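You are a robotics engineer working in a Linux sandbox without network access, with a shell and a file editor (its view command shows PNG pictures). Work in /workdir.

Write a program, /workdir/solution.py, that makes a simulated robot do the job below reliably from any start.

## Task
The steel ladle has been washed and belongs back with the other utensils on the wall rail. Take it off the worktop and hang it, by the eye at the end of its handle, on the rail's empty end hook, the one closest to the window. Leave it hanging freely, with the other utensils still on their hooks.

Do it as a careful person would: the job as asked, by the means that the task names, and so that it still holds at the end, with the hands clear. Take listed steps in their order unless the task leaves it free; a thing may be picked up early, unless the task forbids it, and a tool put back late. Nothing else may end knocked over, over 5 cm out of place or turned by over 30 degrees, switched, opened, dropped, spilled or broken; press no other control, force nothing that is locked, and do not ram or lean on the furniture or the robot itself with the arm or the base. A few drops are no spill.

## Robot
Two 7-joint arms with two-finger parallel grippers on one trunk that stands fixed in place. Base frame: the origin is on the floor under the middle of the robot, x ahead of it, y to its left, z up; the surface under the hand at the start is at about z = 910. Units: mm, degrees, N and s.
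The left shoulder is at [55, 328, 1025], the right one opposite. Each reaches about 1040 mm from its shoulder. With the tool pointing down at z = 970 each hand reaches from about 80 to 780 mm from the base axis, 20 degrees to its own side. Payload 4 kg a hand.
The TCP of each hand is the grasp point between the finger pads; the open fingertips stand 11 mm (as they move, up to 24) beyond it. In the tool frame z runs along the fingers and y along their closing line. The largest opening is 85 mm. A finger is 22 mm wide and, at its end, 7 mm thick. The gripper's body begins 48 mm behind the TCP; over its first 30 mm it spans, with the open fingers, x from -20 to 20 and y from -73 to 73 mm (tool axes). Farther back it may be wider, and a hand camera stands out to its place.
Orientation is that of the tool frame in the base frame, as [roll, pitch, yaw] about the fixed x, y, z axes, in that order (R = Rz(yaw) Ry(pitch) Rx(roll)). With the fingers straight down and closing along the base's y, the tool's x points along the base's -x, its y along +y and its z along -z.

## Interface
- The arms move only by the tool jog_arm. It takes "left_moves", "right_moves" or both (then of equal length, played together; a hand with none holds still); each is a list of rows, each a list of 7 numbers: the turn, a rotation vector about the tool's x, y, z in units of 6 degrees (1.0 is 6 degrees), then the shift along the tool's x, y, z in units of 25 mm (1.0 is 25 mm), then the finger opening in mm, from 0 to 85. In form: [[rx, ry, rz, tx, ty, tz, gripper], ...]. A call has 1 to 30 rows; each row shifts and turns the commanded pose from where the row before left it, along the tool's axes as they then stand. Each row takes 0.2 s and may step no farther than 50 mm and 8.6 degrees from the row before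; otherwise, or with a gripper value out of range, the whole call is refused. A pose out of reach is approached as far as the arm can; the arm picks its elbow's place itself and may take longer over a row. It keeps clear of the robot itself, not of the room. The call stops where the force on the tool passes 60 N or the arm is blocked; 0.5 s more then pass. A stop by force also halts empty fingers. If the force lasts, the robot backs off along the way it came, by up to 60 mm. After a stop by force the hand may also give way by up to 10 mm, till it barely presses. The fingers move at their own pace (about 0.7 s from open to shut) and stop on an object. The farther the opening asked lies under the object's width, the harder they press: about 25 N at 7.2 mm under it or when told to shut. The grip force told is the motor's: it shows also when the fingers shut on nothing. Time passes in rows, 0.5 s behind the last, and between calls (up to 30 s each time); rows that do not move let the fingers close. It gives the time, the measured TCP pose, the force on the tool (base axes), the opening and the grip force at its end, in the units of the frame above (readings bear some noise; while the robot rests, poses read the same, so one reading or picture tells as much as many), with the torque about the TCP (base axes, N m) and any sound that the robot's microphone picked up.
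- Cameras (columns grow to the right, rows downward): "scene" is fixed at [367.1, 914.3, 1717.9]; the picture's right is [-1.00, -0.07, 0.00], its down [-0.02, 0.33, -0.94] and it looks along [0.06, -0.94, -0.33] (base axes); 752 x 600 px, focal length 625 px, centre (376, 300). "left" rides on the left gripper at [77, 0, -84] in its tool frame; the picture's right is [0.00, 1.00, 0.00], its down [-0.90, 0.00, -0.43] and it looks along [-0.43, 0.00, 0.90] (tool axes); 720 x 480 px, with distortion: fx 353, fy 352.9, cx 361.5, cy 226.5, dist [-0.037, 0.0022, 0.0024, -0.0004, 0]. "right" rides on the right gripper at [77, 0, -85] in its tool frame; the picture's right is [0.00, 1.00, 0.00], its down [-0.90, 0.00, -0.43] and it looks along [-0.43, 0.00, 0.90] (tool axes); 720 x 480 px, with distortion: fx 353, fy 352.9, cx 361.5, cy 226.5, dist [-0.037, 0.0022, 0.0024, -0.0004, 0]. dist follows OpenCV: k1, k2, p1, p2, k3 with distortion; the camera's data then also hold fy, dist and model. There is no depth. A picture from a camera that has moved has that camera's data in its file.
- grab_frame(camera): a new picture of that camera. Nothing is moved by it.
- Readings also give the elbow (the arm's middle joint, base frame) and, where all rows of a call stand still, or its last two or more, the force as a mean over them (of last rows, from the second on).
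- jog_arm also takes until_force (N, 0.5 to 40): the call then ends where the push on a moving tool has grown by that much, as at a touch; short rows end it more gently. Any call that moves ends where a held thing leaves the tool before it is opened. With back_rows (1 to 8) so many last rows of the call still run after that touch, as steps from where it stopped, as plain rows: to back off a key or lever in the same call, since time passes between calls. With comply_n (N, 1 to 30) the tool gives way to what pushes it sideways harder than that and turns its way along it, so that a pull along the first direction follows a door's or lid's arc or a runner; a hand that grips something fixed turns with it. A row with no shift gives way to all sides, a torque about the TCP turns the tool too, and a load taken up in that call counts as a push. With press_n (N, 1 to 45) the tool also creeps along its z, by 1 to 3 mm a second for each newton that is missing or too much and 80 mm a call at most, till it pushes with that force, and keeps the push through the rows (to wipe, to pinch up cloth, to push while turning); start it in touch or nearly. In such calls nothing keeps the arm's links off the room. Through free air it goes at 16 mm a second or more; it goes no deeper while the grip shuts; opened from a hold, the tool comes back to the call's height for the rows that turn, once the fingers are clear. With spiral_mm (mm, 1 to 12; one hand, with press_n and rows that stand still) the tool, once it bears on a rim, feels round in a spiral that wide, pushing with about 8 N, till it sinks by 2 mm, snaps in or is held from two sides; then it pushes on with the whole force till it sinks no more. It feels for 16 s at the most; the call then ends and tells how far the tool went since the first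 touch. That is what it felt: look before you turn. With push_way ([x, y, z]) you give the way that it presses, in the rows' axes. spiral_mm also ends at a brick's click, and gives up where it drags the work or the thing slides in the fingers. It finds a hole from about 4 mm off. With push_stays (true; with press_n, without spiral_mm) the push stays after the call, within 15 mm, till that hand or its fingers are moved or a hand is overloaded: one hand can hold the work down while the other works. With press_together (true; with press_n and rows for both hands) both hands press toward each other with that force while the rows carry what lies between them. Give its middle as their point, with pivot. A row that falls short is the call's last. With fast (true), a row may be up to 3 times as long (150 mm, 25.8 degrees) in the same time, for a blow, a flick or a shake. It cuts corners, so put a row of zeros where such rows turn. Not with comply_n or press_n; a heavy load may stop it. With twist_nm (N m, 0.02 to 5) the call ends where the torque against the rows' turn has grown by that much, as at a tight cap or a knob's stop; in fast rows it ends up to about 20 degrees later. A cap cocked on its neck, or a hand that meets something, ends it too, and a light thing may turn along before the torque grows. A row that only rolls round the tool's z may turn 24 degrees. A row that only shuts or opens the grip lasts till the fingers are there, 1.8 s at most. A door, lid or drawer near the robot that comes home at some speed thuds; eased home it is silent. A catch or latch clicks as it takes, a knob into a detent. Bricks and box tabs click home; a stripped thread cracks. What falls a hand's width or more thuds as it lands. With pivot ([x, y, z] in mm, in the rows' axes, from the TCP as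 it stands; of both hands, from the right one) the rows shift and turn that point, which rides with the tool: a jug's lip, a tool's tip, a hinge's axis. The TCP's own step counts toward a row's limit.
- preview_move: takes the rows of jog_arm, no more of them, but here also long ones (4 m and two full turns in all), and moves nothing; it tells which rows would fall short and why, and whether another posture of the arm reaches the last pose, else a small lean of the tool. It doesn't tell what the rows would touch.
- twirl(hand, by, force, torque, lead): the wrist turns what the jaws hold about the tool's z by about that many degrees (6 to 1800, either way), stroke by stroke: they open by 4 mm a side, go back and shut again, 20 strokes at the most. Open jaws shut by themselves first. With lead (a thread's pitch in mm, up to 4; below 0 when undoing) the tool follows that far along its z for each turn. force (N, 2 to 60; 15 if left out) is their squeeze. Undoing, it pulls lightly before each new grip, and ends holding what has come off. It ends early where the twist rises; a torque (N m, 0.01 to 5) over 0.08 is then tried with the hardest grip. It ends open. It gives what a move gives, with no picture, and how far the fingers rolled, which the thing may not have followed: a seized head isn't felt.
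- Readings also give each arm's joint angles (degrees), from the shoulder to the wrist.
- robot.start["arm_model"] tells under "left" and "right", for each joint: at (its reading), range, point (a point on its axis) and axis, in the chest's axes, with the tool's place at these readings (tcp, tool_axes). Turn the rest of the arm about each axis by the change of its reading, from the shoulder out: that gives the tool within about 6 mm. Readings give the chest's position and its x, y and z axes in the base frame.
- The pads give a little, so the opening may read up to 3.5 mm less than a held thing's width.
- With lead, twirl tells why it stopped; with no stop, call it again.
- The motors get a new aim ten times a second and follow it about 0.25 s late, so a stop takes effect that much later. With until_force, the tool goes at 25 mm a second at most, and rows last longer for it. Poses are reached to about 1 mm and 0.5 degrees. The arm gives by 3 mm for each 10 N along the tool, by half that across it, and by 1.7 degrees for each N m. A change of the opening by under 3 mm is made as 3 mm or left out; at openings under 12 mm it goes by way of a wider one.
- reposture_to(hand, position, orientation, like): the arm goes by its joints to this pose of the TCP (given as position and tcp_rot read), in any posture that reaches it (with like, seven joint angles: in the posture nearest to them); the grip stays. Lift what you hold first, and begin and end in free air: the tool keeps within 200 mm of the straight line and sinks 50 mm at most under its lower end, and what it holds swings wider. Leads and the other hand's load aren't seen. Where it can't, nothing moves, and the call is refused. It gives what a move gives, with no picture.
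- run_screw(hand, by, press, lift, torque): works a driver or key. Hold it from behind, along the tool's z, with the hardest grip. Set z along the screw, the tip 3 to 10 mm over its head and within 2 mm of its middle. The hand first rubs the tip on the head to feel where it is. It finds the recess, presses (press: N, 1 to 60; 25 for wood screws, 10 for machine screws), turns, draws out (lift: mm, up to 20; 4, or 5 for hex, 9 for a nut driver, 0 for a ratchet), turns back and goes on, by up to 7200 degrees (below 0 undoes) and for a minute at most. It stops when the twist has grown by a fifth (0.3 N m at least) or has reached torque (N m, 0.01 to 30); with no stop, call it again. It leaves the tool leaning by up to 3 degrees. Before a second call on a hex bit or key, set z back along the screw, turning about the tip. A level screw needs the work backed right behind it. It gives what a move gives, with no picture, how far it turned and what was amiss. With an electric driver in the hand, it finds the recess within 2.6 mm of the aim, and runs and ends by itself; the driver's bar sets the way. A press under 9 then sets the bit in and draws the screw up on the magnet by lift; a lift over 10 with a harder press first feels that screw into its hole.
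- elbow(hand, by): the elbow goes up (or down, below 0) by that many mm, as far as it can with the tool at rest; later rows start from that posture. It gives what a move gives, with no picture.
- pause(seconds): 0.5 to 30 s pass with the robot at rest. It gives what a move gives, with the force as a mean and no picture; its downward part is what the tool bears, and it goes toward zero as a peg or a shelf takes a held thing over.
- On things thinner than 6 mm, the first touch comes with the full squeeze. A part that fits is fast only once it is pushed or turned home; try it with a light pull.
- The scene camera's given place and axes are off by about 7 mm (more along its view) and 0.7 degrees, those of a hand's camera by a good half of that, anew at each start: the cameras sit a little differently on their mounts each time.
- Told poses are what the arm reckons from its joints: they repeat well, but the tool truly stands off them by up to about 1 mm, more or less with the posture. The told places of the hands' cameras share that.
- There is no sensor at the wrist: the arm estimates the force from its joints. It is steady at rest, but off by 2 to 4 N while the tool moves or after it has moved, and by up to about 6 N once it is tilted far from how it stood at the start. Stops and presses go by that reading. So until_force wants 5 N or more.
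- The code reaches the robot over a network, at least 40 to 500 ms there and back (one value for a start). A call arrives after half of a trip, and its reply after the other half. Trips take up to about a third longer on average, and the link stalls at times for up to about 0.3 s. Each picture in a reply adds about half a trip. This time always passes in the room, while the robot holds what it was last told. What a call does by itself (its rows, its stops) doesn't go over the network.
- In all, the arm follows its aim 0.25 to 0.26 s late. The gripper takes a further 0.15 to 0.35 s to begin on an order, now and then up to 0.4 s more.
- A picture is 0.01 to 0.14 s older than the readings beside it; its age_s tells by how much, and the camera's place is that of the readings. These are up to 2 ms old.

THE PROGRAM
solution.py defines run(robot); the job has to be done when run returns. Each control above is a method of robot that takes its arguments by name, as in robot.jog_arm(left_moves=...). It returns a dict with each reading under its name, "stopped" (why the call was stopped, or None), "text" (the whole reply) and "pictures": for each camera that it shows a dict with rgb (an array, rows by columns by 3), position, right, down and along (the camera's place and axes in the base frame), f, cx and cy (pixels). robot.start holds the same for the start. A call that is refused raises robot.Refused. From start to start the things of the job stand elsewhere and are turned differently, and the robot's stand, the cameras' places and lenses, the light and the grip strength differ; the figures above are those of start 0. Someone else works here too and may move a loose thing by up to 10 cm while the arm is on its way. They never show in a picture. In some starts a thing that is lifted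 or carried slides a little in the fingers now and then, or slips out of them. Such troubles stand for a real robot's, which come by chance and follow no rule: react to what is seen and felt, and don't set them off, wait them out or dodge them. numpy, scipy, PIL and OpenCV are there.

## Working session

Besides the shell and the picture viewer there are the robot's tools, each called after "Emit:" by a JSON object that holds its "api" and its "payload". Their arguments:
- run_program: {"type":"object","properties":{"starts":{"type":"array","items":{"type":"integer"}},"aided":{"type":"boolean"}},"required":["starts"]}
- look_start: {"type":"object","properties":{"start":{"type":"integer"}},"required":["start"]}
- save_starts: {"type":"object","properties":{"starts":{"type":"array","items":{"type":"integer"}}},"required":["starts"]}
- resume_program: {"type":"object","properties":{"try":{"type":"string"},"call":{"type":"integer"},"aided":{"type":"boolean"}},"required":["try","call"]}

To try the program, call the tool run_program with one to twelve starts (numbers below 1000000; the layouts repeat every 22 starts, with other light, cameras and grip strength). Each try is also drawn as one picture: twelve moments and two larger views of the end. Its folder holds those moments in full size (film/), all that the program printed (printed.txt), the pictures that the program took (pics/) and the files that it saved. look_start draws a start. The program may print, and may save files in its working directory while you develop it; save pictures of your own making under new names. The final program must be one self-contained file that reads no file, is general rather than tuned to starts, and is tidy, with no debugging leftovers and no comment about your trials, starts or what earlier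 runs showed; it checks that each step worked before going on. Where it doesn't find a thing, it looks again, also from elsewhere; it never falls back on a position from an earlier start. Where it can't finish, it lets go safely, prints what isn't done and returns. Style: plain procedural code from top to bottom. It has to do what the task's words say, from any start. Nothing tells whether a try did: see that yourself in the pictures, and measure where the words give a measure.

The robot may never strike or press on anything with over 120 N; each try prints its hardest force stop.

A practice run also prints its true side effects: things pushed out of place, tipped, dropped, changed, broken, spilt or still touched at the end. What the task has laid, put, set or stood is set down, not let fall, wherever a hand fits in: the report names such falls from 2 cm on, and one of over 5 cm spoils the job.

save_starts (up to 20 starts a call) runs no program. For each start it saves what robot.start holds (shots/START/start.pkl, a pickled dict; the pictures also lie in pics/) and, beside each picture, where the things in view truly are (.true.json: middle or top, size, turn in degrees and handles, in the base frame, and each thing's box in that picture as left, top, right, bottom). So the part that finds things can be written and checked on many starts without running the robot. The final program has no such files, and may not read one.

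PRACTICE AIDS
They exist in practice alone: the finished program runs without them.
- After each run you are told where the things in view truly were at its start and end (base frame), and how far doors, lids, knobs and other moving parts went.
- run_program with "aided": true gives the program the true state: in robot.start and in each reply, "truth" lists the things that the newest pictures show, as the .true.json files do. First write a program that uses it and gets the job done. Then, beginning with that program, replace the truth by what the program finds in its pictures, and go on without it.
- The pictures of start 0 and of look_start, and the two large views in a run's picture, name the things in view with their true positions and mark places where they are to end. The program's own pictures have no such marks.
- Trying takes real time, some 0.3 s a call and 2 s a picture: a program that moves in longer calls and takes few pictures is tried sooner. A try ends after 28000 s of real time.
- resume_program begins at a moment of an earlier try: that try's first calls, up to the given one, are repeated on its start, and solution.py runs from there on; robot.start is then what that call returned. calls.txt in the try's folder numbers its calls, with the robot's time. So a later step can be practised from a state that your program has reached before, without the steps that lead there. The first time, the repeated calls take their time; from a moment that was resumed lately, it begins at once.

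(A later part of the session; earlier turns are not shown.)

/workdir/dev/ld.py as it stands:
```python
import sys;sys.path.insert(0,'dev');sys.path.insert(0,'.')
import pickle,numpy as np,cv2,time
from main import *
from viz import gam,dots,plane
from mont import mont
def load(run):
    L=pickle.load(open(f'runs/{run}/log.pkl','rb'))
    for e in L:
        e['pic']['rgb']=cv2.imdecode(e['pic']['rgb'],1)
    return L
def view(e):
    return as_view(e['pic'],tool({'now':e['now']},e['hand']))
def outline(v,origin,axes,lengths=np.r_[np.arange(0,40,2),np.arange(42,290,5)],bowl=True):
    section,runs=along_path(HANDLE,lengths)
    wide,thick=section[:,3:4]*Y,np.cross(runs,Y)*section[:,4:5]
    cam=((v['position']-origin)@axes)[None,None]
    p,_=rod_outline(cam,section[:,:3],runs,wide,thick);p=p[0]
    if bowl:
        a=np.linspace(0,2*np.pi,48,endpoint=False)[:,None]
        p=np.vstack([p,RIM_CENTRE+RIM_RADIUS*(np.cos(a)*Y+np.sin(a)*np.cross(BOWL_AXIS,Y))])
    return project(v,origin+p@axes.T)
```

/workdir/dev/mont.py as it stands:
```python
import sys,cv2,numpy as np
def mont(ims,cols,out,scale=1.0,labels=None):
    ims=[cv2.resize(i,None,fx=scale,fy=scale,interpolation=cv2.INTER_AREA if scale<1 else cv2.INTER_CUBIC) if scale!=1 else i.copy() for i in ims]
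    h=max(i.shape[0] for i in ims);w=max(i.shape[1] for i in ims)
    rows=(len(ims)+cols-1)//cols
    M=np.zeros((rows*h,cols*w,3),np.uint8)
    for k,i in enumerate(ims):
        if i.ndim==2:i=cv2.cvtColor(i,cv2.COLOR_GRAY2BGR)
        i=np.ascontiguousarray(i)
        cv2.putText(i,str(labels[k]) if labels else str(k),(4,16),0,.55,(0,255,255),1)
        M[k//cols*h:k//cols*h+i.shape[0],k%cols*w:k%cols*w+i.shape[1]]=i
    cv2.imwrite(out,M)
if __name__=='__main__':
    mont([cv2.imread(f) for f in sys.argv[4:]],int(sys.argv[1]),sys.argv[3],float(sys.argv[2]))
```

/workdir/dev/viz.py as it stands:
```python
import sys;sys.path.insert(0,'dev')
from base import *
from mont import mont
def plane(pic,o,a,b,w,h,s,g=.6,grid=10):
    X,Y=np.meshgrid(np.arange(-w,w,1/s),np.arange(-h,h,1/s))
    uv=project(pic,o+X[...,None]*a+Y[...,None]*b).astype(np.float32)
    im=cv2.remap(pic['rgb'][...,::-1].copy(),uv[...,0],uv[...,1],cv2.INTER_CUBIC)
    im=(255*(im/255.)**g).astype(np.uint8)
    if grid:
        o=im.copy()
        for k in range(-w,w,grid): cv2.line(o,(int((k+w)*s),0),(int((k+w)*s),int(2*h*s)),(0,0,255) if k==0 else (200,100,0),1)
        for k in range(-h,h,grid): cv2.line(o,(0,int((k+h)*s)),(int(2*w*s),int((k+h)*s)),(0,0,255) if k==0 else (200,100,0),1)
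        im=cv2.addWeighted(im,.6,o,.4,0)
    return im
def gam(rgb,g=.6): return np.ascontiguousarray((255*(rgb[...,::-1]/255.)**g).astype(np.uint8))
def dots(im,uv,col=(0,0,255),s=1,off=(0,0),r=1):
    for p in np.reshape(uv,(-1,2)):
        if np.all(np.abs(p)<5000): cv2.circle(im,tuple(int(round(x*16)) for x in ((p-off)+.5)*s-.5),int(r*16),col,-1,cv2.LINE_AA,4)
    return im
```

Emit:
{"api": "run_program", "payload": {"starts": [22,23,24,25], "aided": true}}

```text
start 22: the program ran to its end; ended at 171 s after 73 calls; force stops 0; side effects: none; picture: runs/013_start22/film.png
truly, at the start (base frame, mm): ladle middle [329.0, -74.0, 954.0], turned 2.0 degrees; left utensil rail hook top [792.0, -430.0, 1555.0], turned -90.0 degrees; dishwasher tablet middle [530.0, -191.0, 917.0], turned 90.0 degrees; greasy plate middle [600.0, 300.0, 920.0], turned 90.0 degrees; dishwasher tablet middle [530.0, -131.0, 917.0], turned 115.0 degrees; dishwasher tablet middle [530.0, -71.0, 917.0], turned 140.0 degrees; top kitchen sink unit drawer middle [416.0, -48.0, 786.0], slid to 0.0 (shut 0.0, open 475.0)
truly, at the end (base frame, mm): ladle middle [797.0, -412.0, 1405.0], turned -65.0 degrees; left utensil rail hook top [792.0, -430.0, 1555.0], turned -90.0 degrees; whisk middle [793.0, -537.0, 1412.0], turned 92.0 degrees; greasy plate middle [600.0, 300.0, 920.0], turned 90.0 degrees; slotted spoon middle [792.0, -730.0, 1397.0], turned 173.0 degrees
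truly, parts that move: top kitchen sink unit drawer slides from 0 (shut) to 475 (open) mm: 0 at the start, 0 to 0 on the way, 0 at the end; second kitchen sink unit drawer slides from 0 (shut) to 475 (open) mm: 0 at the start, 0 to 0 on the way, 0 at the end; third kitchen sink unit drawer slides from 0 (shut) to 475 (open) mm: 0 at the start, 0 to 0 on the way, 0 at the end; kitchen window handle turns from 0 (shut) to 90 (open) degrees: 0 at the start, 0 to 0 on the way, 0 at the end
   push [ 8.9 -0.8 29.5] False
   eye [8.4 1.2 2.3]
Done: the ladle hangs on the end hook.

start 23: the program ran to its end; ended at 142 s after 73 calls; force stops 0; side effects: none; picture: runs/013_start23/film.png
truly, at the start (base frame, mm): ladle middle [446.0, -176.0, 954.0], turned 110.0 degrees; left utensil rail hook top [892.0, -430.0, 1555.0], turned -90.0 degrees; dishwasher tablet middle [630.0, -191.0, 917.0], turned 90.0 degrees; dishwasher tablet middle [630.0, -131.0, 917.0], turned 115.0 degrees; greasy plate middle [700.0, 300.0, 920.0], turned 90.0 degrees; dishwasher tablet middle [630.0, -71.0, 917.0], turned 140.0 degrees
truly, at the end (base frame, mm): ladle middle [897.0, -412.0, 1405.0], turned -74.0 degrees; left utensil rail hook top [892.0, -430.0, 1555.0], turned -90.0 degrees; whisk middle [893.0, -537.0, 1412.0], turned 92.0 degrees; slotted spoon middle [892.0, -730.0, 1397.0], turned 173.0 degrees; greasy plate middle [700.0, 300.0, 920.0], turned 90.0 degrees
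truly, parts that move: top kitchen sink unit drawer slides from 0 (shut) to 475 (open) mm: 0 at the start, 0 to 0 on the way, 0 at the end; kitchen window handle turns from 0 (shut) to 90 (open) degrees: 0 at the start, 0 to 0 on the way, 0 at the end
   push [ 5.1  0.2 27.8] True
   eye [ 3.7 -0.3  2.6]
Done: the ladle hangs on the end hook.

start 24: the program ran to its end; ended at 154 s after 76 calls; force stops 0; side effects: none; picture: runs/013_start24/film.png
truly, at the start (base frame, mm): ladle middle [291.0, -232.0, 954.0], turned -26.0 degrees; left utensil rail hook top [792.0, -430.0, 1555.0], turned -90.0 degrees; dishwasher tablet middle [530.0, -191.0, 917.0], turned 90.0 degrees; greasy plate middle [600.0, 300.0, 920.0], turned 90.0 degrees; dishwasher tablet middle [530.0, -131.0, 917.0], turned 115.0 degrees; dishwasher tablet middle [530.0, -71.0, 917.0], turned 140.0 degrees
truly, at the end (base frame, mm): ladle middle [795.0, -412.0, 1405.0], turned -78.0 degrees; left utensil rail hook top [792.0, -430.0, 1555.0], turned -90.0 degrees; whisk middle [793.0, -537.0, 1412.0], turned 92.0 degrees; slotted spoon middle [792.0, -730.0, 1397.0], turned 173.0 degrees
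truly, parts that move: kitchen window handle turns from 0 (shut) to 90 (open) degrees: 0 at the start, 0 to 0 on the way, 0 at the end
   push [ 9.6 -0.4 28.4] False
   eye [8.8 0.1 2.3]
Done: the ladle hangs on the end hook.

start 25: the program ran to its end; ended at 142 s after 71 calls; force stops 0; side effects: none; picture: runs/013_start25/film.png
truly, at the start (base frame, mm): ladle middle [398.0, -115.0, 954.0], turned 79.0 degrees; left utensil rail hook top [792.0, -430.0, 1555.0], turned -90.0 degrees; dishwasher tablet middle [530.0, -191.0, 917.0], turned 90.0 degrees; greasy plate middle [600.0, 300.0, 920.0], turned 90.0 degrees; dishwasher tablet middle [530.0, -131.0, 917.0], turned 115.0 degrees; dishwasher tablet middle [530.0, -71.0, 917.0], turned 140.0 degrees
truly, at the end (base frame, mm): ladle middle [796.0, -412.0, 1405.0], turned -72.0 degrees; left utensil rail hook top [792.0, -430.0, 1555.0], turned -90.0 degrees; whisk middle [793.0, -537.0, 1412.0], turned 92.0 degrees; greasy plate middle [600.0, 300.0, 920.0], turned 90.0 degrees; slotted spoon middle [792.0, -730.0, 1397.0], turned 173.0 degrees
truly, parts that move: kitchen window handle turns from 0 (shut) to 90 (open) degrees: 0 at the start, 0 to 0 on the way, 0 at the end
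   push [ 9.3 -0.4 29.5] False
   eye [9.3 1.  3.1]
Done: the ladle hangs on the end hook.
```

```bash
cd /workdir && cat runs/013_start22/trace.txt | cut -c1-230
```

```text
   mount_error [-1.18, 3.51, -2.39, -0.07] 0.3s
   #1 2.9 rep r [438.7, -367.2, 1246.6] [-75, -34, -48, 95, -13, 63, -114] w 85.3 F [-0.9, -0.8, -2.6]
   #2 6.5 rep r [504.6, -398.4, 1363.1] [-62, -33, -41, 112, 7, 10, -80] w 85.3 F [-1.1, -2.8, -2.5]
   #3 10.4 rep r [570.0, -429.7, 1479.9] [-24, -7, 0, 114, 31, -47, -33] w 85.3 F [-1.9, -2.7, -1.1]
   #4 pic 0 right {'centre': [329.0, -74.0, 954.0], 'yaw': 2.0, 'tilt': 0}
   #5 13.2 rep r [569.4, -349.9, 1519.6] [-5, -12, 0, 109, 9, -32, -10] w 85.3 F [-0.8, -3.8, -1.6]
   #6 pic 1 right {'centre': [329.0, -74.0, 954.0], 'yaw': 2.0, 'tilt': 0}
   #7 16.4 rep r [570.0, -510.5, 1449.2] [-32, 0, 7, 113, 41, -60, -41] w 85.3 F [-1.5, -2.1, 0.1]
   #8 pic 2 right {'centre': [329.0, -74.0, 954.0], 'yaw': 2.0, 'tilt': 0}
   mount_error [-1.82, 2.65, -1.28, -0.23] 0.4s
   search_hook [[792.69, -430.66, 1553.65], 0.62] 2.1s
   #9 21.8 rep r [718.1, -500.3, 1498.6] [-23, 14, 2, 87, 34, -43, -37] w 85.3 F [-3.1, -3.2, -1.2]
   #10 pic 3 right {'centre': [329.0, -74.0, 954.0], 'yaw': 2.0, 'tilt': 0}
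   #11 24.3 rep r [717.4, -430.1, 1478.8] [-15, 12, 1, 94, 21, -42, -22] w 85.3 F [-0.7, -4.7, -0.9]
   #12 pic 4 right {'centre': [329.0, -74.0, 954.0], 'yaw': 2.0, 'tilt': 0}
   #13 27.0 rep r [722.8, -345.0, 1503.6] [-3, 10, -1, 91, 3, -35, -3] w 85.3 F [-0.8, -3.6, -1.4]
   #14 pic 5 right {'centre': [329.0, -74.0, 954.0], 'yaw': 2.0, 'tilt': 0}
   #15 28.8 jog r [682.2, -346.0, 1503.3] [-4, 4, -1, 98, 3, -36, -4] w 85.3 F [-0.4, -2.3, -1.7]
   refine_hook [[792.69, -431.28, 1553.94], 0.61] 0.2s
   #16 31.6 rep r [620.4, -398.0, 1491.8] [-13, -3, 5, 105, 34, -39, -34] w 85.3 F [-0.1, -2.3, 0.0]
   #17 34.5 rep r [560.2, -450.7, 1480.7] [-28, -12, 3, 103, 69, -33, -71] w 85.3 F [-1.4, -1.0, -0.2]
   #18 38.2 rep l [358.8, 220.4, 1147.7] [-52, -14, -53, 95, -14, 83, -104] w 85.3 F [-2.6, 1.9, 1.8]
   #19 41.6 rep l [344.2, 105.0, 1166.3] [1, -5, -32, 91, -5, 77, -59] w 85.3 F [-1.6, 0.2, -0.5]
   #20 45.6 rep l [329.5, -10.4, 1184.8] [51, 4, -1, 80, 0, 78, -1] w 85.3 F [-0.5, 1.0, 1.1]
   #21 pic 6 left {'centre': [329.0, -74.0, 954.0], 'yaw': 2.0, 'tilt': 0}
   search_ladle [[328.54, -74.01, 2.01, -0.11, 0.16], 0.48] 1.6s
   find_ladle [328.54, -74.01, 2.01, -0.11, 0.16] 43.3s
   #22 51.9 rep l [329.4, -42.6, 1110.0] [50, 14, -5, 80, 1, 78, 60] w 85.3 F [0.7, 1.1, 1.1]
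   #23 56.0 rep l [328.7, -73.4, 1035.0] [56, 25, -1, 77, 0, 78, 122] w 85.3 F [-0.8, 0.2, 1.1]
   #24 pic 7 left {'centre': [329.0, -74.0, 954.0], 'yaw': 2.0, 'tilt': 0}
   search_ladle [[327.47, -72.55, 1.96, 1.27, -0.03], 0.59] 1.7s
   #25 59.4 rep l [349.4, -72.1, 1027.9] [54, 26, -1, 75, 0, 78, 124] w 85.3 F [-2.7, -1.6, 2.1]
   #26 61.5 jog l [349.3, -72.0, 1027.7] [54, 26, -1, 75, 0, 78, 124] w 27.9 F [-2.8, -1.6, 2.3]
   #27 65.5 jog l [349.6, -71.6, 950.6] [53, 30, -2, 85, 1, 66, 123] w 27.9 F [-0.8, -0.5, 0.2]
   #28 69.8 jog l [349.6, -71.8, 933.7] [53, 31, -2, 86, 1, 63, 123] w 27.9 F [-1.8, -0.8, 3.9] stopped in row 17 (left hand): the force on the tool changed by as much as was asked; the commanded pose now lies on the row's lin
   #29 71.0 jog l [349.5, -71.8, 935.9] [53, 31, -2, 86, 1, 63, 123] w 27.9 F [-0.6, 1.5, 0.3]
   #30 73.0 jog l [349.5, -71.7, 935.9] [53, 31, -2, 86, 1, 63, 123] w 12.9 F [-0.4, 1.8, 0.4]
   pinch True 58.4s
   #31 75.5 jog l [349.7, -72.0, 1045.9] [52, 26, -4, 72, 2, 81, 123] w 12.9 F [-0.6, 0.5, -1.3]
   pick_up True 110.2s
   #32 79.6 rep l [390.1, -10.9, 1087.9] [44, 23, -3, 70, 1, 87, 64] w 12.9 F [-1.1, -1.0, -0.4]
   #33 83.5 rep l [430.3, 49.4, 1129.9] [38, 21, 1, 65, 0, 94, 6] w 12.9 F [-2.4, 0.9, -0.5]
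   #34 87.0 rep l [509.8, 45.6, 1200.1] [27, 3, 1, 88, -13, 50, 21] w 12.9 F [-1.6, -0.4, -1.9]
   #35 91.3 rep l [634.8, 99.5, 1199.1] [23, 6, 2, 107, -1, 1, 9] w 12.9 F [0.0, 2.7, 0.3]
   #36 95.8 rep l [570.3, 35.0, 1220.1] [14, 9, -4, 125, 33, -49, -22] w 12.9 F [0.6, 0.7, -0.8]
   #37 98.9 rep r [548.8, -258.6, 1373.0] [-22, -1, 4, 112, 74, -72, -62] w 85.3 F [0.7, -3.0, 2.9]
   REFUSED reposture_to right [ -3.  28.  -4. 118.  60. -97. -31.] it found no way there; nothing moved
   #39 101.0 rep r [543.3, -162.8, 1318.6] [-16, 11, -2, 117, 67, -84, -47] w 85.3 F [0.7, -3.4, 2.5]
   #40 103.0 rep r [536.8, -67.9, 1264.7] [-4, 28, -6, 118, 60, -96, -31] w 85.3 F [0.8, -3.2, 2.6]
   #41 pic 8 right {'centre': [557.0, 47.0, 1240.0], 'yaw': 162.0, 'tilt': 90}
   #42 106.2 rep r [506.4, -48.1, 1265.0] [12, 19, -5, 136, 30, -92, -12] w 85.3 F [1.0, -3.4, 2.6]
   #43 pic 9 right {'centre': [557.0, 47.0, 1240.0], 'yaw': 163.0, 'tilt': 90}
   fit_held [[573.52, 37.75, 1391.79], [171.2, 83.3, -52.2], 0.6] 0.6s
   #44 108.7 jog r [546.2, -8.0, 1291.0] [15, 18, -5, 125, 28, -80, -9] w 45.2 F [0.1, -3.2, 1.4]
   #45 111.6 jog r [576.2, 26.4, 1309.7] [18, 20, -6, 117, 26, -73, -9] w 45.2 F [-0.4, -3.1, 1.3]
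   #46 113.8 jog r [576.1, 26.2, 1309.7] [18, 20, -6, 117, 26, -73, -9] w 3.7 F [-0.2, -3.2, 1.2]
   #47 pic 10 right {'centre': [557.0, 47.0, 1240.0], 'yaw': 161.0, 'tilt': 90}
   fit_held [[574.39, 38.18, 1392.29], [168.5, 83.5, -55.2], 0.7] 0.3s
   see_in_right True 3.7s
   #48 116.7 jog l [570.2, 35.1, 1219.8] [14, 10, -4, 125, 33, -49, -22] w 49.6 F [-0.8, 0.6, 1.3]
   #49 118.0 jog l [532.5, 68.5, 1219.4] [10, 4, -2, 132, 38, -52, -25] w 49.6 F [0.9, 1.2, 1.2]
   #50 120.8 jog l [510.9, 88.2, 1359.2] [11, -11, 2, 116, 69, -35, -65] w 85.3 F [-0.2, 1.0, 2.0]
   #51 pic 11 left {'centre': [557.0, 47.0, 1240.0], 'yaw': 156.0, 'tilt': 90}
   #52 pic 12 right {'centre': [557.0, 47.0, 1240.0], 'yaw': 156.0, 'tilt': 90}
   fit_held [[571.62, 35.2, 1389.74], [179.8, 83.3, -44.9], 0.55] 0.6s
   see_in_right True 4.1s
   #53 125.6 rep l [599.4, 292.2, 1354.1] [6, -10, 0, 106, 40, 5, -37] w 85.3 F [0.1, 0.3, 0.6]
   #54 130.3 rep l [424.3, 249.2, 1253.4] [4, -18, -28, 101, 34, 63, -50] w 85.3 F [1.2, 0.7, 1.0]
   #55 133.8 rep l [380.1, 329.8, 1199.8] [1, -10, 1, 89, 0, 86, 0] w 85.3 F [0.6, 0.2, 0.5]
   hand_over True 311.8s
   #56 136.6 rep r [620.6, -259.1, 1379.5] [3, 5, 3, 122, 16, -63, -14] w 3.7 F [-0.8, -2.7, -2.6]
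   #57 139.2 rep r [714.2, -433.4, 1503.8] [-20, 10, 0, 86, 48, -36, -38] w 3.7 F [-1.0, -2.1, -2.9]
   #58 pic 13 right {'centre': [711.0, -411.0, 1432.0], 'yaw': -131.0, 'tilt': 94}
   fit_held [[723.7, -416.07, 1583.28], [159.2, 77.3, -110.2], 0.5] 0.3s
   see_in_right True 3.1s
   #59 141.9 jog r [737.8, -435.7, 1503.4] [-19, 13, 0, 82, 46, -35, -36] w 3.7 F [-1.4, -2.5, -2.7]
   #60 145.2 jog r [773.9, -433.4, 1502.8] [-18, 18, 0, 76, 46, -33, -37] w 3.7 F [-1.6, -3.1, -1.2]
   #61 149.2 jog r [793.7, -435.2, 1504.4] [-18, 21, 0, 72, 45, -32, -36] w 4.1 F [-6.0, -2.8, -2.7]
   push [ 8.9 -0.8 29.5] False
   #62 pic 14 right {'centre': [798.0, -413.0, 1432.0], 'yaw': -68.0, 'tilt': 95}
   #63 150.8 jog r [793.4, -435.1, 1503.2] [-18, 21, 0, 72, 46, -32, -37] w 4.1 F [-3.2, -3.0, -1.0]
   #64 156.7 jog r [793.2, -433.9, 1477.7] [-17, 21, 0, 76, 42, -35, -32] w 3.7 F [-2.6, -2.8, -0.1] stopped in row 25 (right hand): the force on the tool changed by as much as was asked; the commanded pose now lies on the row's l
   #65 158.6 jog r [793.1, -433.7, 1477.2] [-17, 21, 1, 76, 41, -36, -31] w 3.7 F [-1.8, -2.4, 1.0] stopped in row 5 (right hand): the force on the tool changed by as much as was asked; the commanded pose now lies on the row's lin
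   eye [8.4 1.2 2.3]
   #66 pic 15 right {'centre': [798.0, -412.0, 1405.0], 'yaw': -63.0, 'tilt': 95}
   #67 161.2 jog r [794.0, -434.2, 1477.2] [-17, 21, 0, 76, 42, -35, -32] w 50.3 F [-0.3, -3.2, -1.1]
   #68 163.8 jog r [724.3, -433.4, 1476.7] [-20, 12, 1, 89, 42, -40, -32] w 50.3 F [0.2, -2.4, 0.6]
   hang True 138.7s
   #69 165.9 jog r [724.5, -433.3, 1476.7] [-20, 12, 1, 88, 42, -40, -32] w 85.3 F [0.2, -2.4, 0.5]
   #70 168.0 rep r [682.7, -431.3, 1443.7] [-17, 9, 0, 104, 20, -50, -20] w 85.3 F [-0.4, -2.0, -1.3]
   #71 pic 16 right {'centre': [797.0, -412.0, 1405.0], 'yaw': -65.0, 'tilt': 95}
   #72 170.7 rep r [582.0, -361.2, 1404.0] [-12, -3, -4, 125, 8, -57, -8] w 85.3 F [0.1, -2.3, -0.8]
   #73 pic 17 right {'centre': [797.0, -412.0, 1405.0], 'yaw': -65.0, 'tilt': 95}
   fit_held [[793.39, -416.09, 1555.42], [-169.3, 77.9, -79.2], 0.52] 0.6s
   is_hanging True 28.3s
Done: the ladle hangs on the end hook.
```

View /workdir/runs/013_start22/film.png

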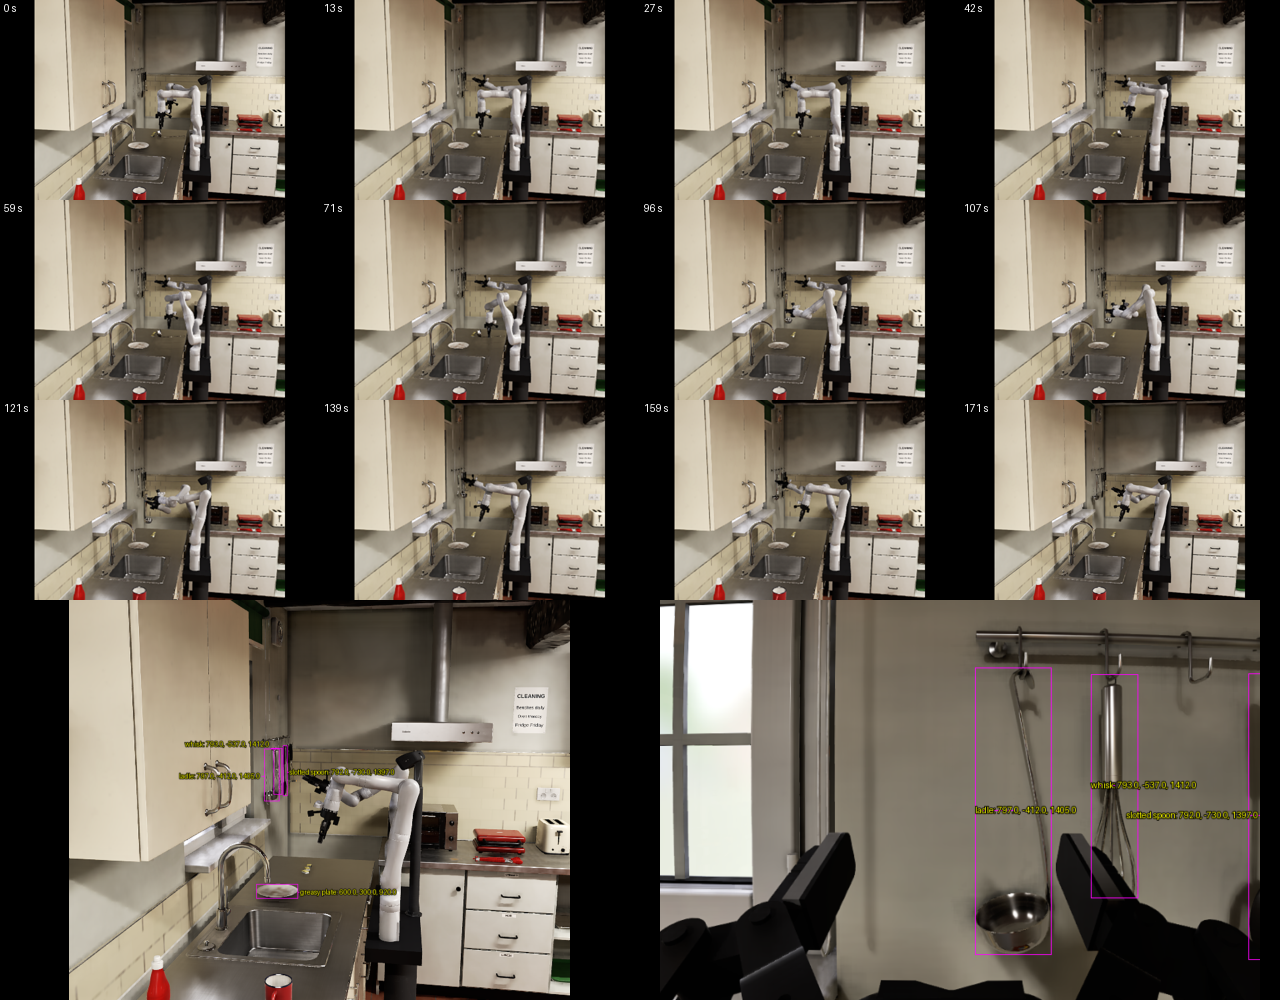

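```bash
cd /workdir && cat > dev/t12.py <<'E'
from ld import *
ims=[];labs=[]
for run in sys.argv[1:]:
    L=load(run)
    for i in range(len(L)-5,len(L)-1):
        im=gam(L[i]['pic']['rgb']);ims.append(cv2.resize(im[20:220,290:490],None,fx=2,fy=2,interpolation=cv2.INTER_CUBIC));labs.append(f'{run} {i}')
mont(ims,4,'pics/a.png',labels=labs)
E
python3 dev/t12.py 013_start22 013_start23 013_start24
```

```text
(no output)
```

View /workdir/pics/a.png

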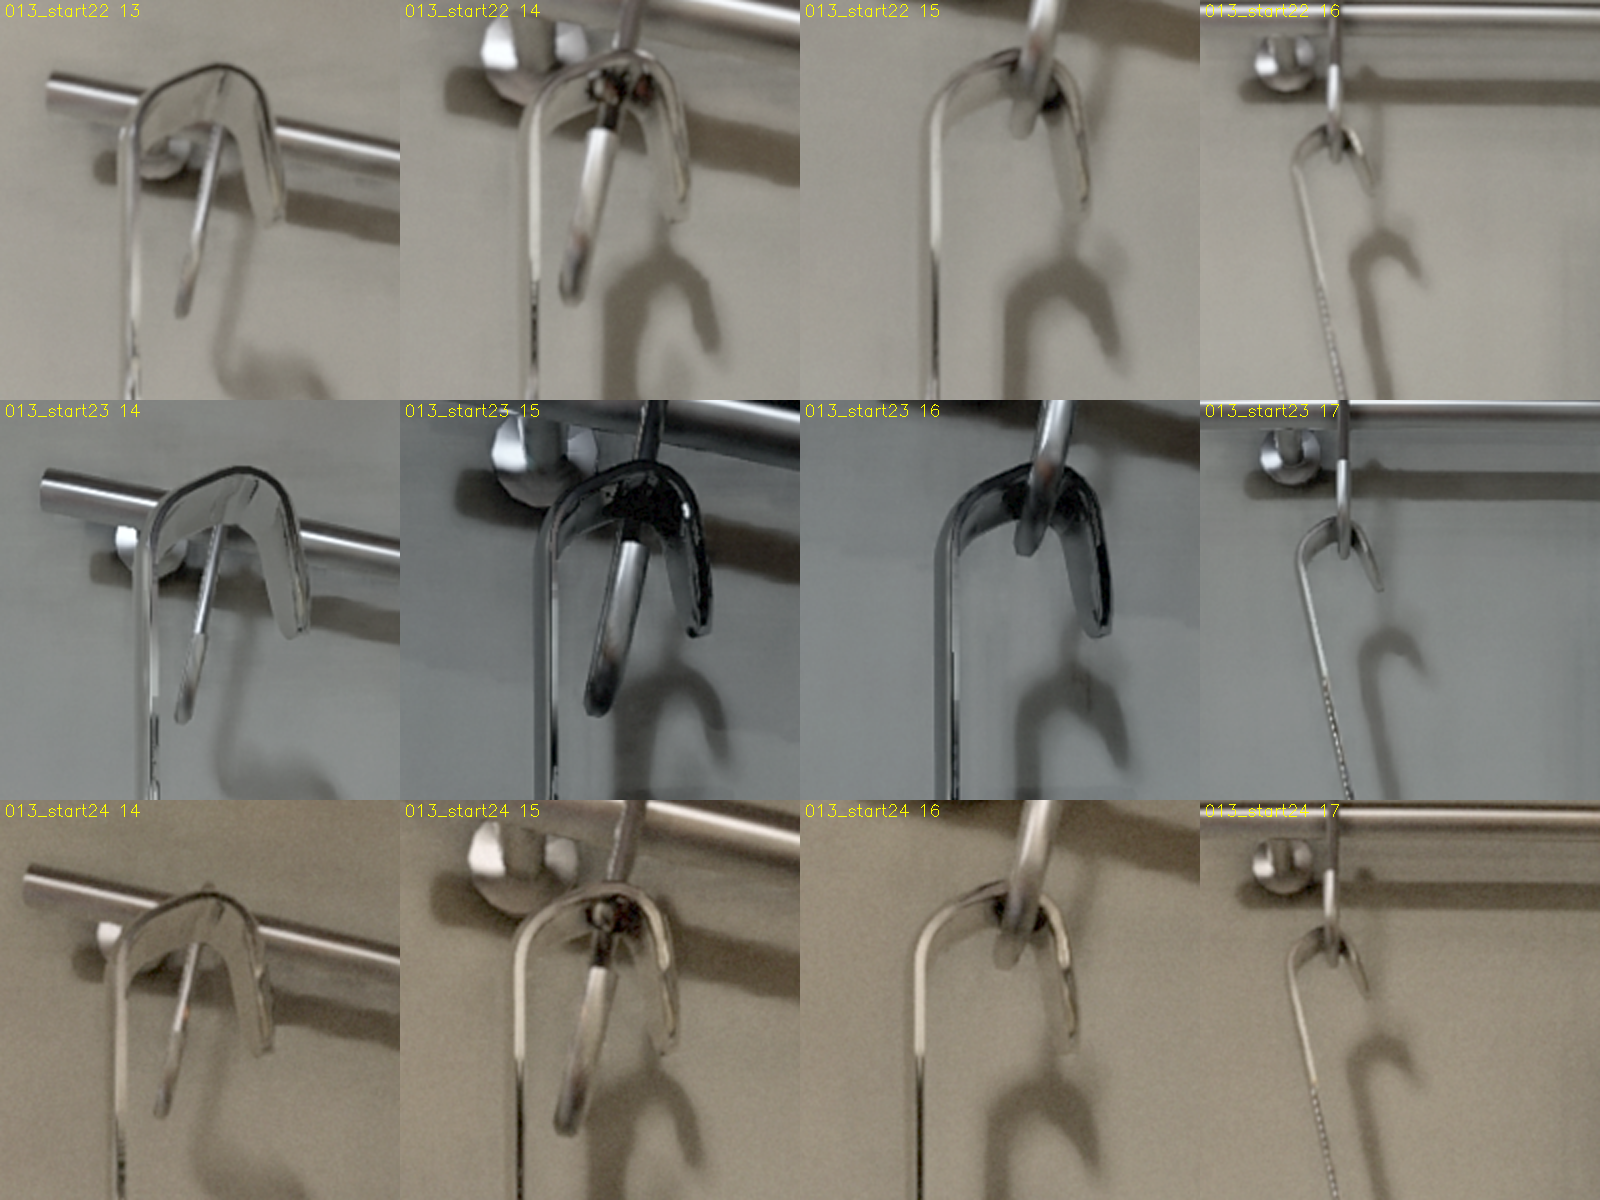

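Emit:
{"api": "run_program", "payload": {"starts": [26,27,28,29,30,31,32,33,34,35,36,37], "aided": true}}

```text
start 26: the program ran to its end; ended at 172 s after 73 calls; force stops 0; side effects: none; picture: runs/014_start26/film.png
truly, at the start (base frame, mm): ladle middle [269.0, 83.0, 954.0], turned 96.0 degrees; left utensil rail hook top [842.0, -430.0, 1555.0], turned -90.0 degrees; dishwasher tablet middle [580.0, -191.0, 917.0], turned 90.0 degrees; greasy plate middle [650.0, 300.0, 920.0], turned 90.0 degrees; dishwasher tablet middle [580.0, -131.0, 917.0], turned 115.0 degrees; dishwasher tablet middle [580.0, -71.0, 917.0], turned 140.0 degrees
truly, at the end (base frame, mm): ladle middle [847.0, -412.0, 1405.0], turned -74.0 degrees; left utensil rail hook top [842.0, -430.0, 1555.0], turned -90.0 degrees; whisk middle [843.0, -537.0, 1412.0], turned 92.0 degrees; greasy plate middle [650.0, 300.0, 920.0], turned 90.0 degrees; slotted spoon middle [842.0, -730.0, 1397.0], turned 173.0 degrees
truly, parts that move: top kitchen sink unit drawer slides from 0 (shut) to 475 (open) mm: 0 at the start, 0 to 0 on the way, 0 at the end; second kitchen sink unit drawer slides from 0 (shut) to 475 (open) mm: 0 at the start, 0 to 0 on the way, 0 at the end; kitchen window handle turns from 0 (shut) to 90 (open) degrees: 0 at the start, 0 to 0 on the way, 0 at the end
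   push [10.9 -0.3 29.4] False
   eye [9.9 1.  1.8]
Done: the ladle hangs on the end hook.

start 27: the program ran to its end; ended at 218 s after 90 calls; force stops 0; side effects: none; picture: runs/014_start27/film.png
truly, at the start (base frame, mm): ladle middle [301.0, 27.0, 954.0], turned 76.0 degrees; left utensil rail hook top [792.0, -430.0, 1555.0], turned -90.0 degrees; dishwasher tablet middle [530.0, -191.0, 917.0], turned 90.0 degrees; greasy plate middle [600.0, 300.0, 920.0], turned 90.0 degrees; dishwasher tablet middle [530.0, -131.0, 917.0], turned 115.0 degrees; dishwasher tablet middle [530.0, -71.0, 917.0], turned 140.0 degrees
truly, at the end (base frame, mm): ladle middle [792.0, -412.0, 1405.0], turned -93.0 degrees; left utensil rail hook top [792.0, -430.0, 1555.0], turned -90.0 degrees; whisk middle [793.0, -537.0, 1412.0], turned 92.0 degrees; greasy plate middle [600.0, 300.0, 920.0], turned 90.0 degrees; slotted spoon middle [792.0, -730.0, 1397.0], turned 173.0 degrees
truly, parts that move: kitchen window handle turns from 0 (shut) to 90 (open) degrees: 0 at the start, 0 to 0 on the way, 0 at the end
   push [ 5.7 -0.1 29.1] True
   eye [3.3 1.7 2.1]
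Done: the ladle hangs on the end hook.

start 28: the program ran to its end; ended at 448 s after 164 calls; force stops 0; side effects: none; picture: runs/014_start28/film.png
truly, at the start (base frame, mm): ladle middle [286.0, 12.0, 949.0], turned -19.0 degrees; left utensil rail hook top [792.0, -430.0, 1555.0], turned -90.0 degrees; dishwasher tablet middle [530.0, -191.0, 917.0], turned 90.0 degrees; greasy plate middle [600.0, 300.0, 920.0], turned 90.0 degrees; dishwasher tablet middle [530.0, -131.0, 917.0], turned 115.0 degrees; dishwasher tablet middle [530.0, -71.0, 917.0], turned 140.0 degrees; top kitchen sink unit drawer middle [416.0, -48.0, 786.0], slid to 0.0 (shut 0.0, open 475.0)
truly, at the end (base frame, mm): ladle middle [425.0, 14.0, 946.0], turned 179.0 degrees; left utensil rail hook top [792.0, -430.0, 1555.0], turned -90.0 degrees; whisk middle [793.0, -537.0, 1412.0], turned 92.0 degrees; dishwasher tablet middle [530.0, -71.0, 917.0], turned 140.0 degrees; top kitchen sink unit drawer middle [416.0, -48.0, 786.0], slid to 0.0 (shut 0.0, open 475.0); dishwasher tablet middle [530.0, -131.0, 917.0], turned 115.0 degrees; greasy plate middle [600.0, 300.0, 920.0], turned 90.0 degrees; slotted spoon middle [792.0, -730.0, 1397.0], turned 173.0 degrees
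truly, parts that move: top kitchen sink unit drawer slides from 0 (shut) to 475 (open) mm: 0 at the start, 0 to 0 on the way, 0 at the end
Not done: the ladle doesn't hang on the end hook.

start 29: the program ran to its end; ended at 315 s after 134 calls; force stops 0; side effects: none; picture: runs/014_start29/film.png
truly, at the start (base frame, mm): ladle middle [317.0, -284.0, 954.0], turned 56.0 degrees; left utensil rail hook top [792.0, -480.0, 1555.0], turned -90.0 degrees; dishwasher tablet middle [530.0, -241.0, 917.0], turned 90.0 degrees; dishwasher tablet middle [530.0, -181.0, 917.0], turned 115.0 degrees; greasy plate middle [600.0, 250.0, 920.0], turned 90.0 degrees; dishwasher tablet middle [530.0, -121.0, 917.0], turned 140.0 degrees; top kitchen sink unit drawer middle [416.0, -98.0, 786.0], slid to 0.0 (shut 0.0, open 475.0)
truly, at the end (base frame, mm): ladle middle [797.0, -461.0, 1405.0], turned -72.0 degrees; left utensil rail hook top [792.0, -480.0, 1555.0], turned -90.0 degrees; whisk middle [793.0, -587.0, 1412.0], turned 92.0 degrees; greasy plate middle [600.0, 250.0, 920.0], turned 90.0 degrees; slotted spoon middle [792.0, -780.0, 1397.0], turned 173.0 degrees
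truly, parts that move: top kitchen sink unit drawer slides from 0 (shut) to 475 (open) mm: 0 at the start, 0 to 0 on the way, 0 at the end; second kitchen sink unit drawer slides from 0 (shut) to 475 (open) mm: 0 at the start, 0 to 0 on the way, 0 at the end; kitchen window handle turns from 0 (shut) to 90 (open) degrees: 0 at the start, 0 to 0 on the way, 0 at the end; tap spout turns from 0 (shut) to 60 (open) degrees: 0 at the start, 0 to 0 on the way, 0 at the end
   push [ 5.3  0.3 28.3] True
   eye [3.4 1.3 0.9]
Done: the ladle hangs on the end hook.

start 30: the program ran to its end; ended at 149 s after 73 calls; force stops 0; side effects: none; picture: runs/014_start30/film.png
truly, at the start (base frame, mm): ladle middle [310.0, 28.0, 954.0], turned -98.0 degrees; left utensil rail hook top [842.0, -430.0, 1555.0], turned -90.0 degrees; dishwasher tablet middle [580.0, -191.0, 917.0], turned 90.0 degrees; greasy plate middle [650.0, 300.0, 920.0], turned 90.0 degrees; dishwasher tablet middle [580.0, -131.0, 917.0], turned 115.0 degrees; dishwasher tablet middle [580.0, -71.0, 917.0], turned 140.0 degrees
truly, at the end (base frame, mm): ladle middle [848.0, -410.0, 1405.0], turned -68.0 degrees; left utensil rail hook top [842.0, -430.0, 1555.0], turned -90.0 degrees; whisk middle [843.0, -537.0, 1412.0], turned 92.0 degrees; greasy plate middle [650.0, 300.0, 920.0], turned 90.0 degrees; slotted spoon middle [842.0, -730.0, 1397.0], turned 173.0 degrees
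truly, parts that move: top kitchen sink unit drawer slides from 0 (shut) to 475 (open) mm: 0 at the start, 0 to 0 on the way, 0 at the end; second kitchen sink unit drawer slides from 0 (shut) to 475 (open) mm: 0 at the start, 0 to 0 on the way, 0 at the end; kitchen window handle turns from 0 (shut) to 90 (open) degrees: 0 at the start, 0 to 0 on the way, 0 at the end
   push [ 0.4 -1.3 28.2] True
   eye [-1.6 -0.1 -3.5]
Done: the ladle hangs on the end hook.

start 31: the program ran to its end; ended at 159 s after 76 calls; force stops 0; side effects: none; picture: runs/014_start31/film.png
truly, at the start (base frame, mm): ladle middle [372.0, -197.0, 954.0], turned 6.0 degrees; left utensil rail hook top [842.0, -430.0, 1555.0], turned -90.0 degrees; dishwasher tablet middle [580.0, -191.0, 917.0], turned 90.0 degrees; greasy plate middle [650.0, 300.0, 920.0], turned 90.0 degrees; dishwasher tablet middle [580.0, -131.0, 917.0], turned 115.0 degrees; dishwasher tablet middle [580.0, -71.0, 917.0], turned 140.0 degrees
truly, at the end (base frame, mm): ladle middle [843.0, -412.0, 1405.0], turned -85.0 degrees; left utensil rail hook top [842.0, -430.0, 1555.0], turned -90.0 degrees; whisk middle [843.0, -537.0, 1412.0], turned 92.0 degrees; greasy plate middle [650.0, 300.0, 920.0], turned 90.0 degrees; slotted spoon middle [842.0, -730.0, 1397.0], turned 173.0 degrees
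truly, parts that move: kitchen window handle turns from 0 (shut) to 90 (open) degrees: 0 at the start, 0 to 0 on the way, 0 at the end
   push [10.5 -0.2 28.7] False
   eye [9.8 1.2 1.5]
Done: the ladle hangs on the end hook.

start 32: the program ran to its end; ended at 158 s after 72 calls; force stops 0; side effects: none; picture: runs/014_start32/film.png
truly, at the start (base frame, mm): ladle middle [254.0, 9.0, 954.0], turned -94.0 degrees; left utensil rail hook top [792.0, -480.0, 1555.0], turned -90.0 degrees; dishwasher tablet middle [530.0, -241.0, 917.0], turned 90.0 degrees; dishwasher tablet middle [530.0, -181.0, 917.0], turned 115.0 degrees; greasy plate middle [600.0, 250.0, 920.0], turned 90.0 degrees; dishwasher tablet middle [530.0, -121.0, 917.0], turned 140.0 degrees; top kitchen sink unit drawer middle [416.0, -98.0, 786.0], slid to 0.0 (shut 0.0, open 475.0)
truly, at the end (base frame, mm): ladle middle [793.0, -462.0, 1405.0], turned -88.0 degrees; left utensil rail hook top [792.0, -480.0, 1555.0], turned -90.0 degrees; whisk middle [793.0, -587.0, 1412.0], turned 92.0 degrees; greasy plate middle [600.0, 250.0, 920.0], turned 90.0 degrees; slotted spoon middle [792.0, -780.0, 1397.0], turned 173.0 degrees
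truly, parts that move: top kitchen sink unit drawer slides from 0 (shut) to 475 (open) mm: 0 at the start, 0 to 0 on the way, 0 at the end; kitchen window handle turns from 0 (shut) to 90 (open) degrees: 0 at the start, 0 to 0 on the way, 0 at the end; tap spout turns from 0 (shut) to 60 (open) degrees: 0 at the start, 0 to 0 on the way, 0 at the end
   push [ 8.2  0.5 29.6] True
   eye [6.6 1.3 4.1]
Done: the ladle hangs on the end hook.

start 33: the program ran to its end; ended at 344 s after 136 calls; force stops 0; side effects: none; picture: runs/014_start33/film.png
truly, at the start (base frame, mm): ladle middle [425.0, -56.0, 954.0], turned -172.0 degrees; left utensil rail hook top [892.0, -480.0, 1555.0], turned -90.0 degrees; dishwasher tablet middle [630.0, -241.0, 917.0], turned 90.0 degrees; dishwasher tablet middle [630.0, -181.0, 917.0], turned 115.0 degrees; dishwasher tablet middle [630.0, -121.0, 917.0], turned 140.0 degrees; greasy plate middle [700.0, 250.0, 920.0], turned 90.0 degrees
truly, at the end (base frame, mm): ladle middle [421.0, 45.0, 950.0], turned 158.0 degrees; left utensil rail hook top [892.0, -480.0, 1555.0], turned -90.0 degrees; dishwasher tablet middle [630.0, -121.0, 917.0], turned 140.0 degrees; dishwasher tablet middle [630.0, -181.0, 917.0], turned 115.0 degrees; whisk middle [893.0, -587.0, 1412.0], turned 92.0 degrees; greasy plate middle [700.0, 250.0, 920.0], turned 90.0 degrees; dishwasher tablet middle [630.0, -241.0, 917.0], turned 90.0 degrees
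Not done: the ladle doesn't hang on the end hook.

start 34: the program ran to its end; ended at 185 s after 74 calls; force stops 0; side effects: none; picture: runs/014_start34/film.png
truly, at the start (base frame, mm): ladle middle [291.0, -172.0, 954.0], turned -124.0 degrees; left utensil rail hook top [792.0, -430.0, 1555.0], turned -90.0 degrees; dishwasher tablet middle [530.0, -191.0, 917.0], turned 90.0 degrees; greasy plate middle [600.0, 300.0, 920.0], turned 90.0 degrees; dishwasher tablet middle [530.0, -131.0, 917.0], turned 115.0 degrees; dishwasher tablet middle [530.0, -71.0, 917.0], turned 140.0 degrees
truly, at the end (base frame, mm): ladle middle [797.0, -411.0, 1405.0], turned -72.0 degrees; left utensil rail hook top [792.0, -430.0, 1555.0], turned -90.0 degrees; whisk middle [793.0, -537.0, 1412.0], turned 92.0 degrees; slotted spoon middle [792.0, -730.0, 1397.0], turned 173.0 degrees
truly, parts that move: kitchen window handle turns from 0 (shut) to 90 (open) degrees: 0 at the start, 0 to 0 on the way, 0 at the end
   push [10.2  0.1 28.4] False
   eye [ 8.8 -0.4  0.3]
Done: the ladle hangs on the end hook.

start 35: the program ran to its end; ended at 417 s after 166 calls; force stops 0; side effects: none; picture: runs/014_start35/film.png
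truly, at the start (base frame, mm): ladle middle [422.0, -215.0, 954.0], turned -174.0 degrees; left utensil rail hook top [892.0, -430.0, 1555.0], turned -90.0 degrees; dishwasher tablet middle [630.0, -191.0, 917.0], turned 90.0 degrees; dishwasher tablet middle [630.0, -131.0, 917.0], turned 115.0 degrees; greasy plate middle [700.0, 300.0, 920.0], turned 90.0 degrees; dishwasher tablet middle [630.0, -71.0, 917.0], turned 140.0 degrees
truly, at the end (base frame, mm): ladle middle [418.0, -292.0, 950.0], turned -155.0 degrees; left utensil rail hook top [892.0, -430.0, 1555.0], turned -90.0 degrees; whisk middle [893.0, -537.0, 1412.0], turned 92.0 degrees; slotted spoon middle [892.0, -730.0, 1397.0], turned 173.0 degrees
truly, parts that move: top kitchen sink unit drawer slides from 0 (shut) to 475 (open) mm: 0 at the start, 0 to 0 on the way, 0 at the end
Not done: the ladle doesn't hang on the end hook.

start 36: the program ran to its end; ended at 309 s after 118 calls; force stops 0; side effects: none; picture: runs/014_start36/film.png
truly, at the start (base frame, mm): ladle middle [338.0, -206.0, 954.0], turned 161.0 degrees; left utensil rail hook top [842.0, -430.0, 1555.0], turned -90.0 degrees; dishwasher tablet middle [580.0, -191.0, 917.0], turned 90.0 degrees; greasy plate middle [650.0, 300.0, 920.0], turned 90.0 degrees; dishwasher tablet middle [580.0, -131.0, 917.0], turned 115.0 degrees; dishwasher tablet middle [580.0, -71.0, 917.0], turned 140.0 degrees
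truly, at the end (base frame, mm): ladle middle [361.0, -350.0, 946.0], turned -180.0 degrees; left utensil rail hook top [842.0, -430.0, 1555.0], turned -90.0 degrees; whisk middle [843.0, -537.0, 1412.0], turned 92.0 degrees; greasy plate middle [650.0, 300.0, 920.0], turned 90.0 degrees; slotted spoon middle [842.0, -730.0, 1397.0], turned 173.0 degrees
truly, parts that move: top kitchen sink unit drawer slides from 0 (shut) to 475 (open) mm: 0 at the start, 0 to 0 on the way, 0 at the end
Not done: the ladle doesn't hang on the end hook.

start 37: the program ran to its end; ended at 296 s after 142 calls; force stops 0; side effects: none; picture: runs/014_start37/film.png
truly, at the start (base frame, mm): ladle middle [285.0, 220.0, 954.0], turned 77.0 degrees; left utensil rail hook top [842.0, -430.0, 1555.0], turned -90.0 degrees; dishwasher tablet middle [580.0, -191.0, 917.0], turned 90.0 degrees; greasy plate middle [650.0, 300.0, 920.0], turned 90.0 degrees; dishwasher tablet middle [580.0, -131.0, 917.0], turned 115.0 degrees; dishwasher tablet middle [580.0, -71.0, 917.0], turned 140.0 degrees
truly, at the end (base frame, mm): ladle middle [849.0, -411.0, 1405.0], turned -66.0 degrees; left utensil rail hook top [842.0, -430.0, 1555.0], turned -90.0 degrees; whisk middle [843.0, -537.0, 1412.0], turned 92.0 degrees; greasy plate middle [650.0, 300.0, 920.0], turned 90.0 degrees; slotted spoon middle [842.0, -730.0, 1397.0], turned 173.0 degrees
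truly, parts that move: top kitchen sink unit drawer slides from 0 (shut) to 475 (open) mm: 0 at the start, 0 to 0 on the way, 0 at the end; second kitchen sink unit drawer slides from 0 (shut) to 475 (open) mm: 0 at the start, 0 to 0 on the way, 0 at the end; kitchen window handle turns from 0 (shut) to 90 (open) degrees: 0 at the start, 0 to 0 on the way, 0 at the end
   push [11.1  0.1 29.8] False
   eye [9.5 1.2 3.8]
Done: the ladle hangs on the end hook.
```

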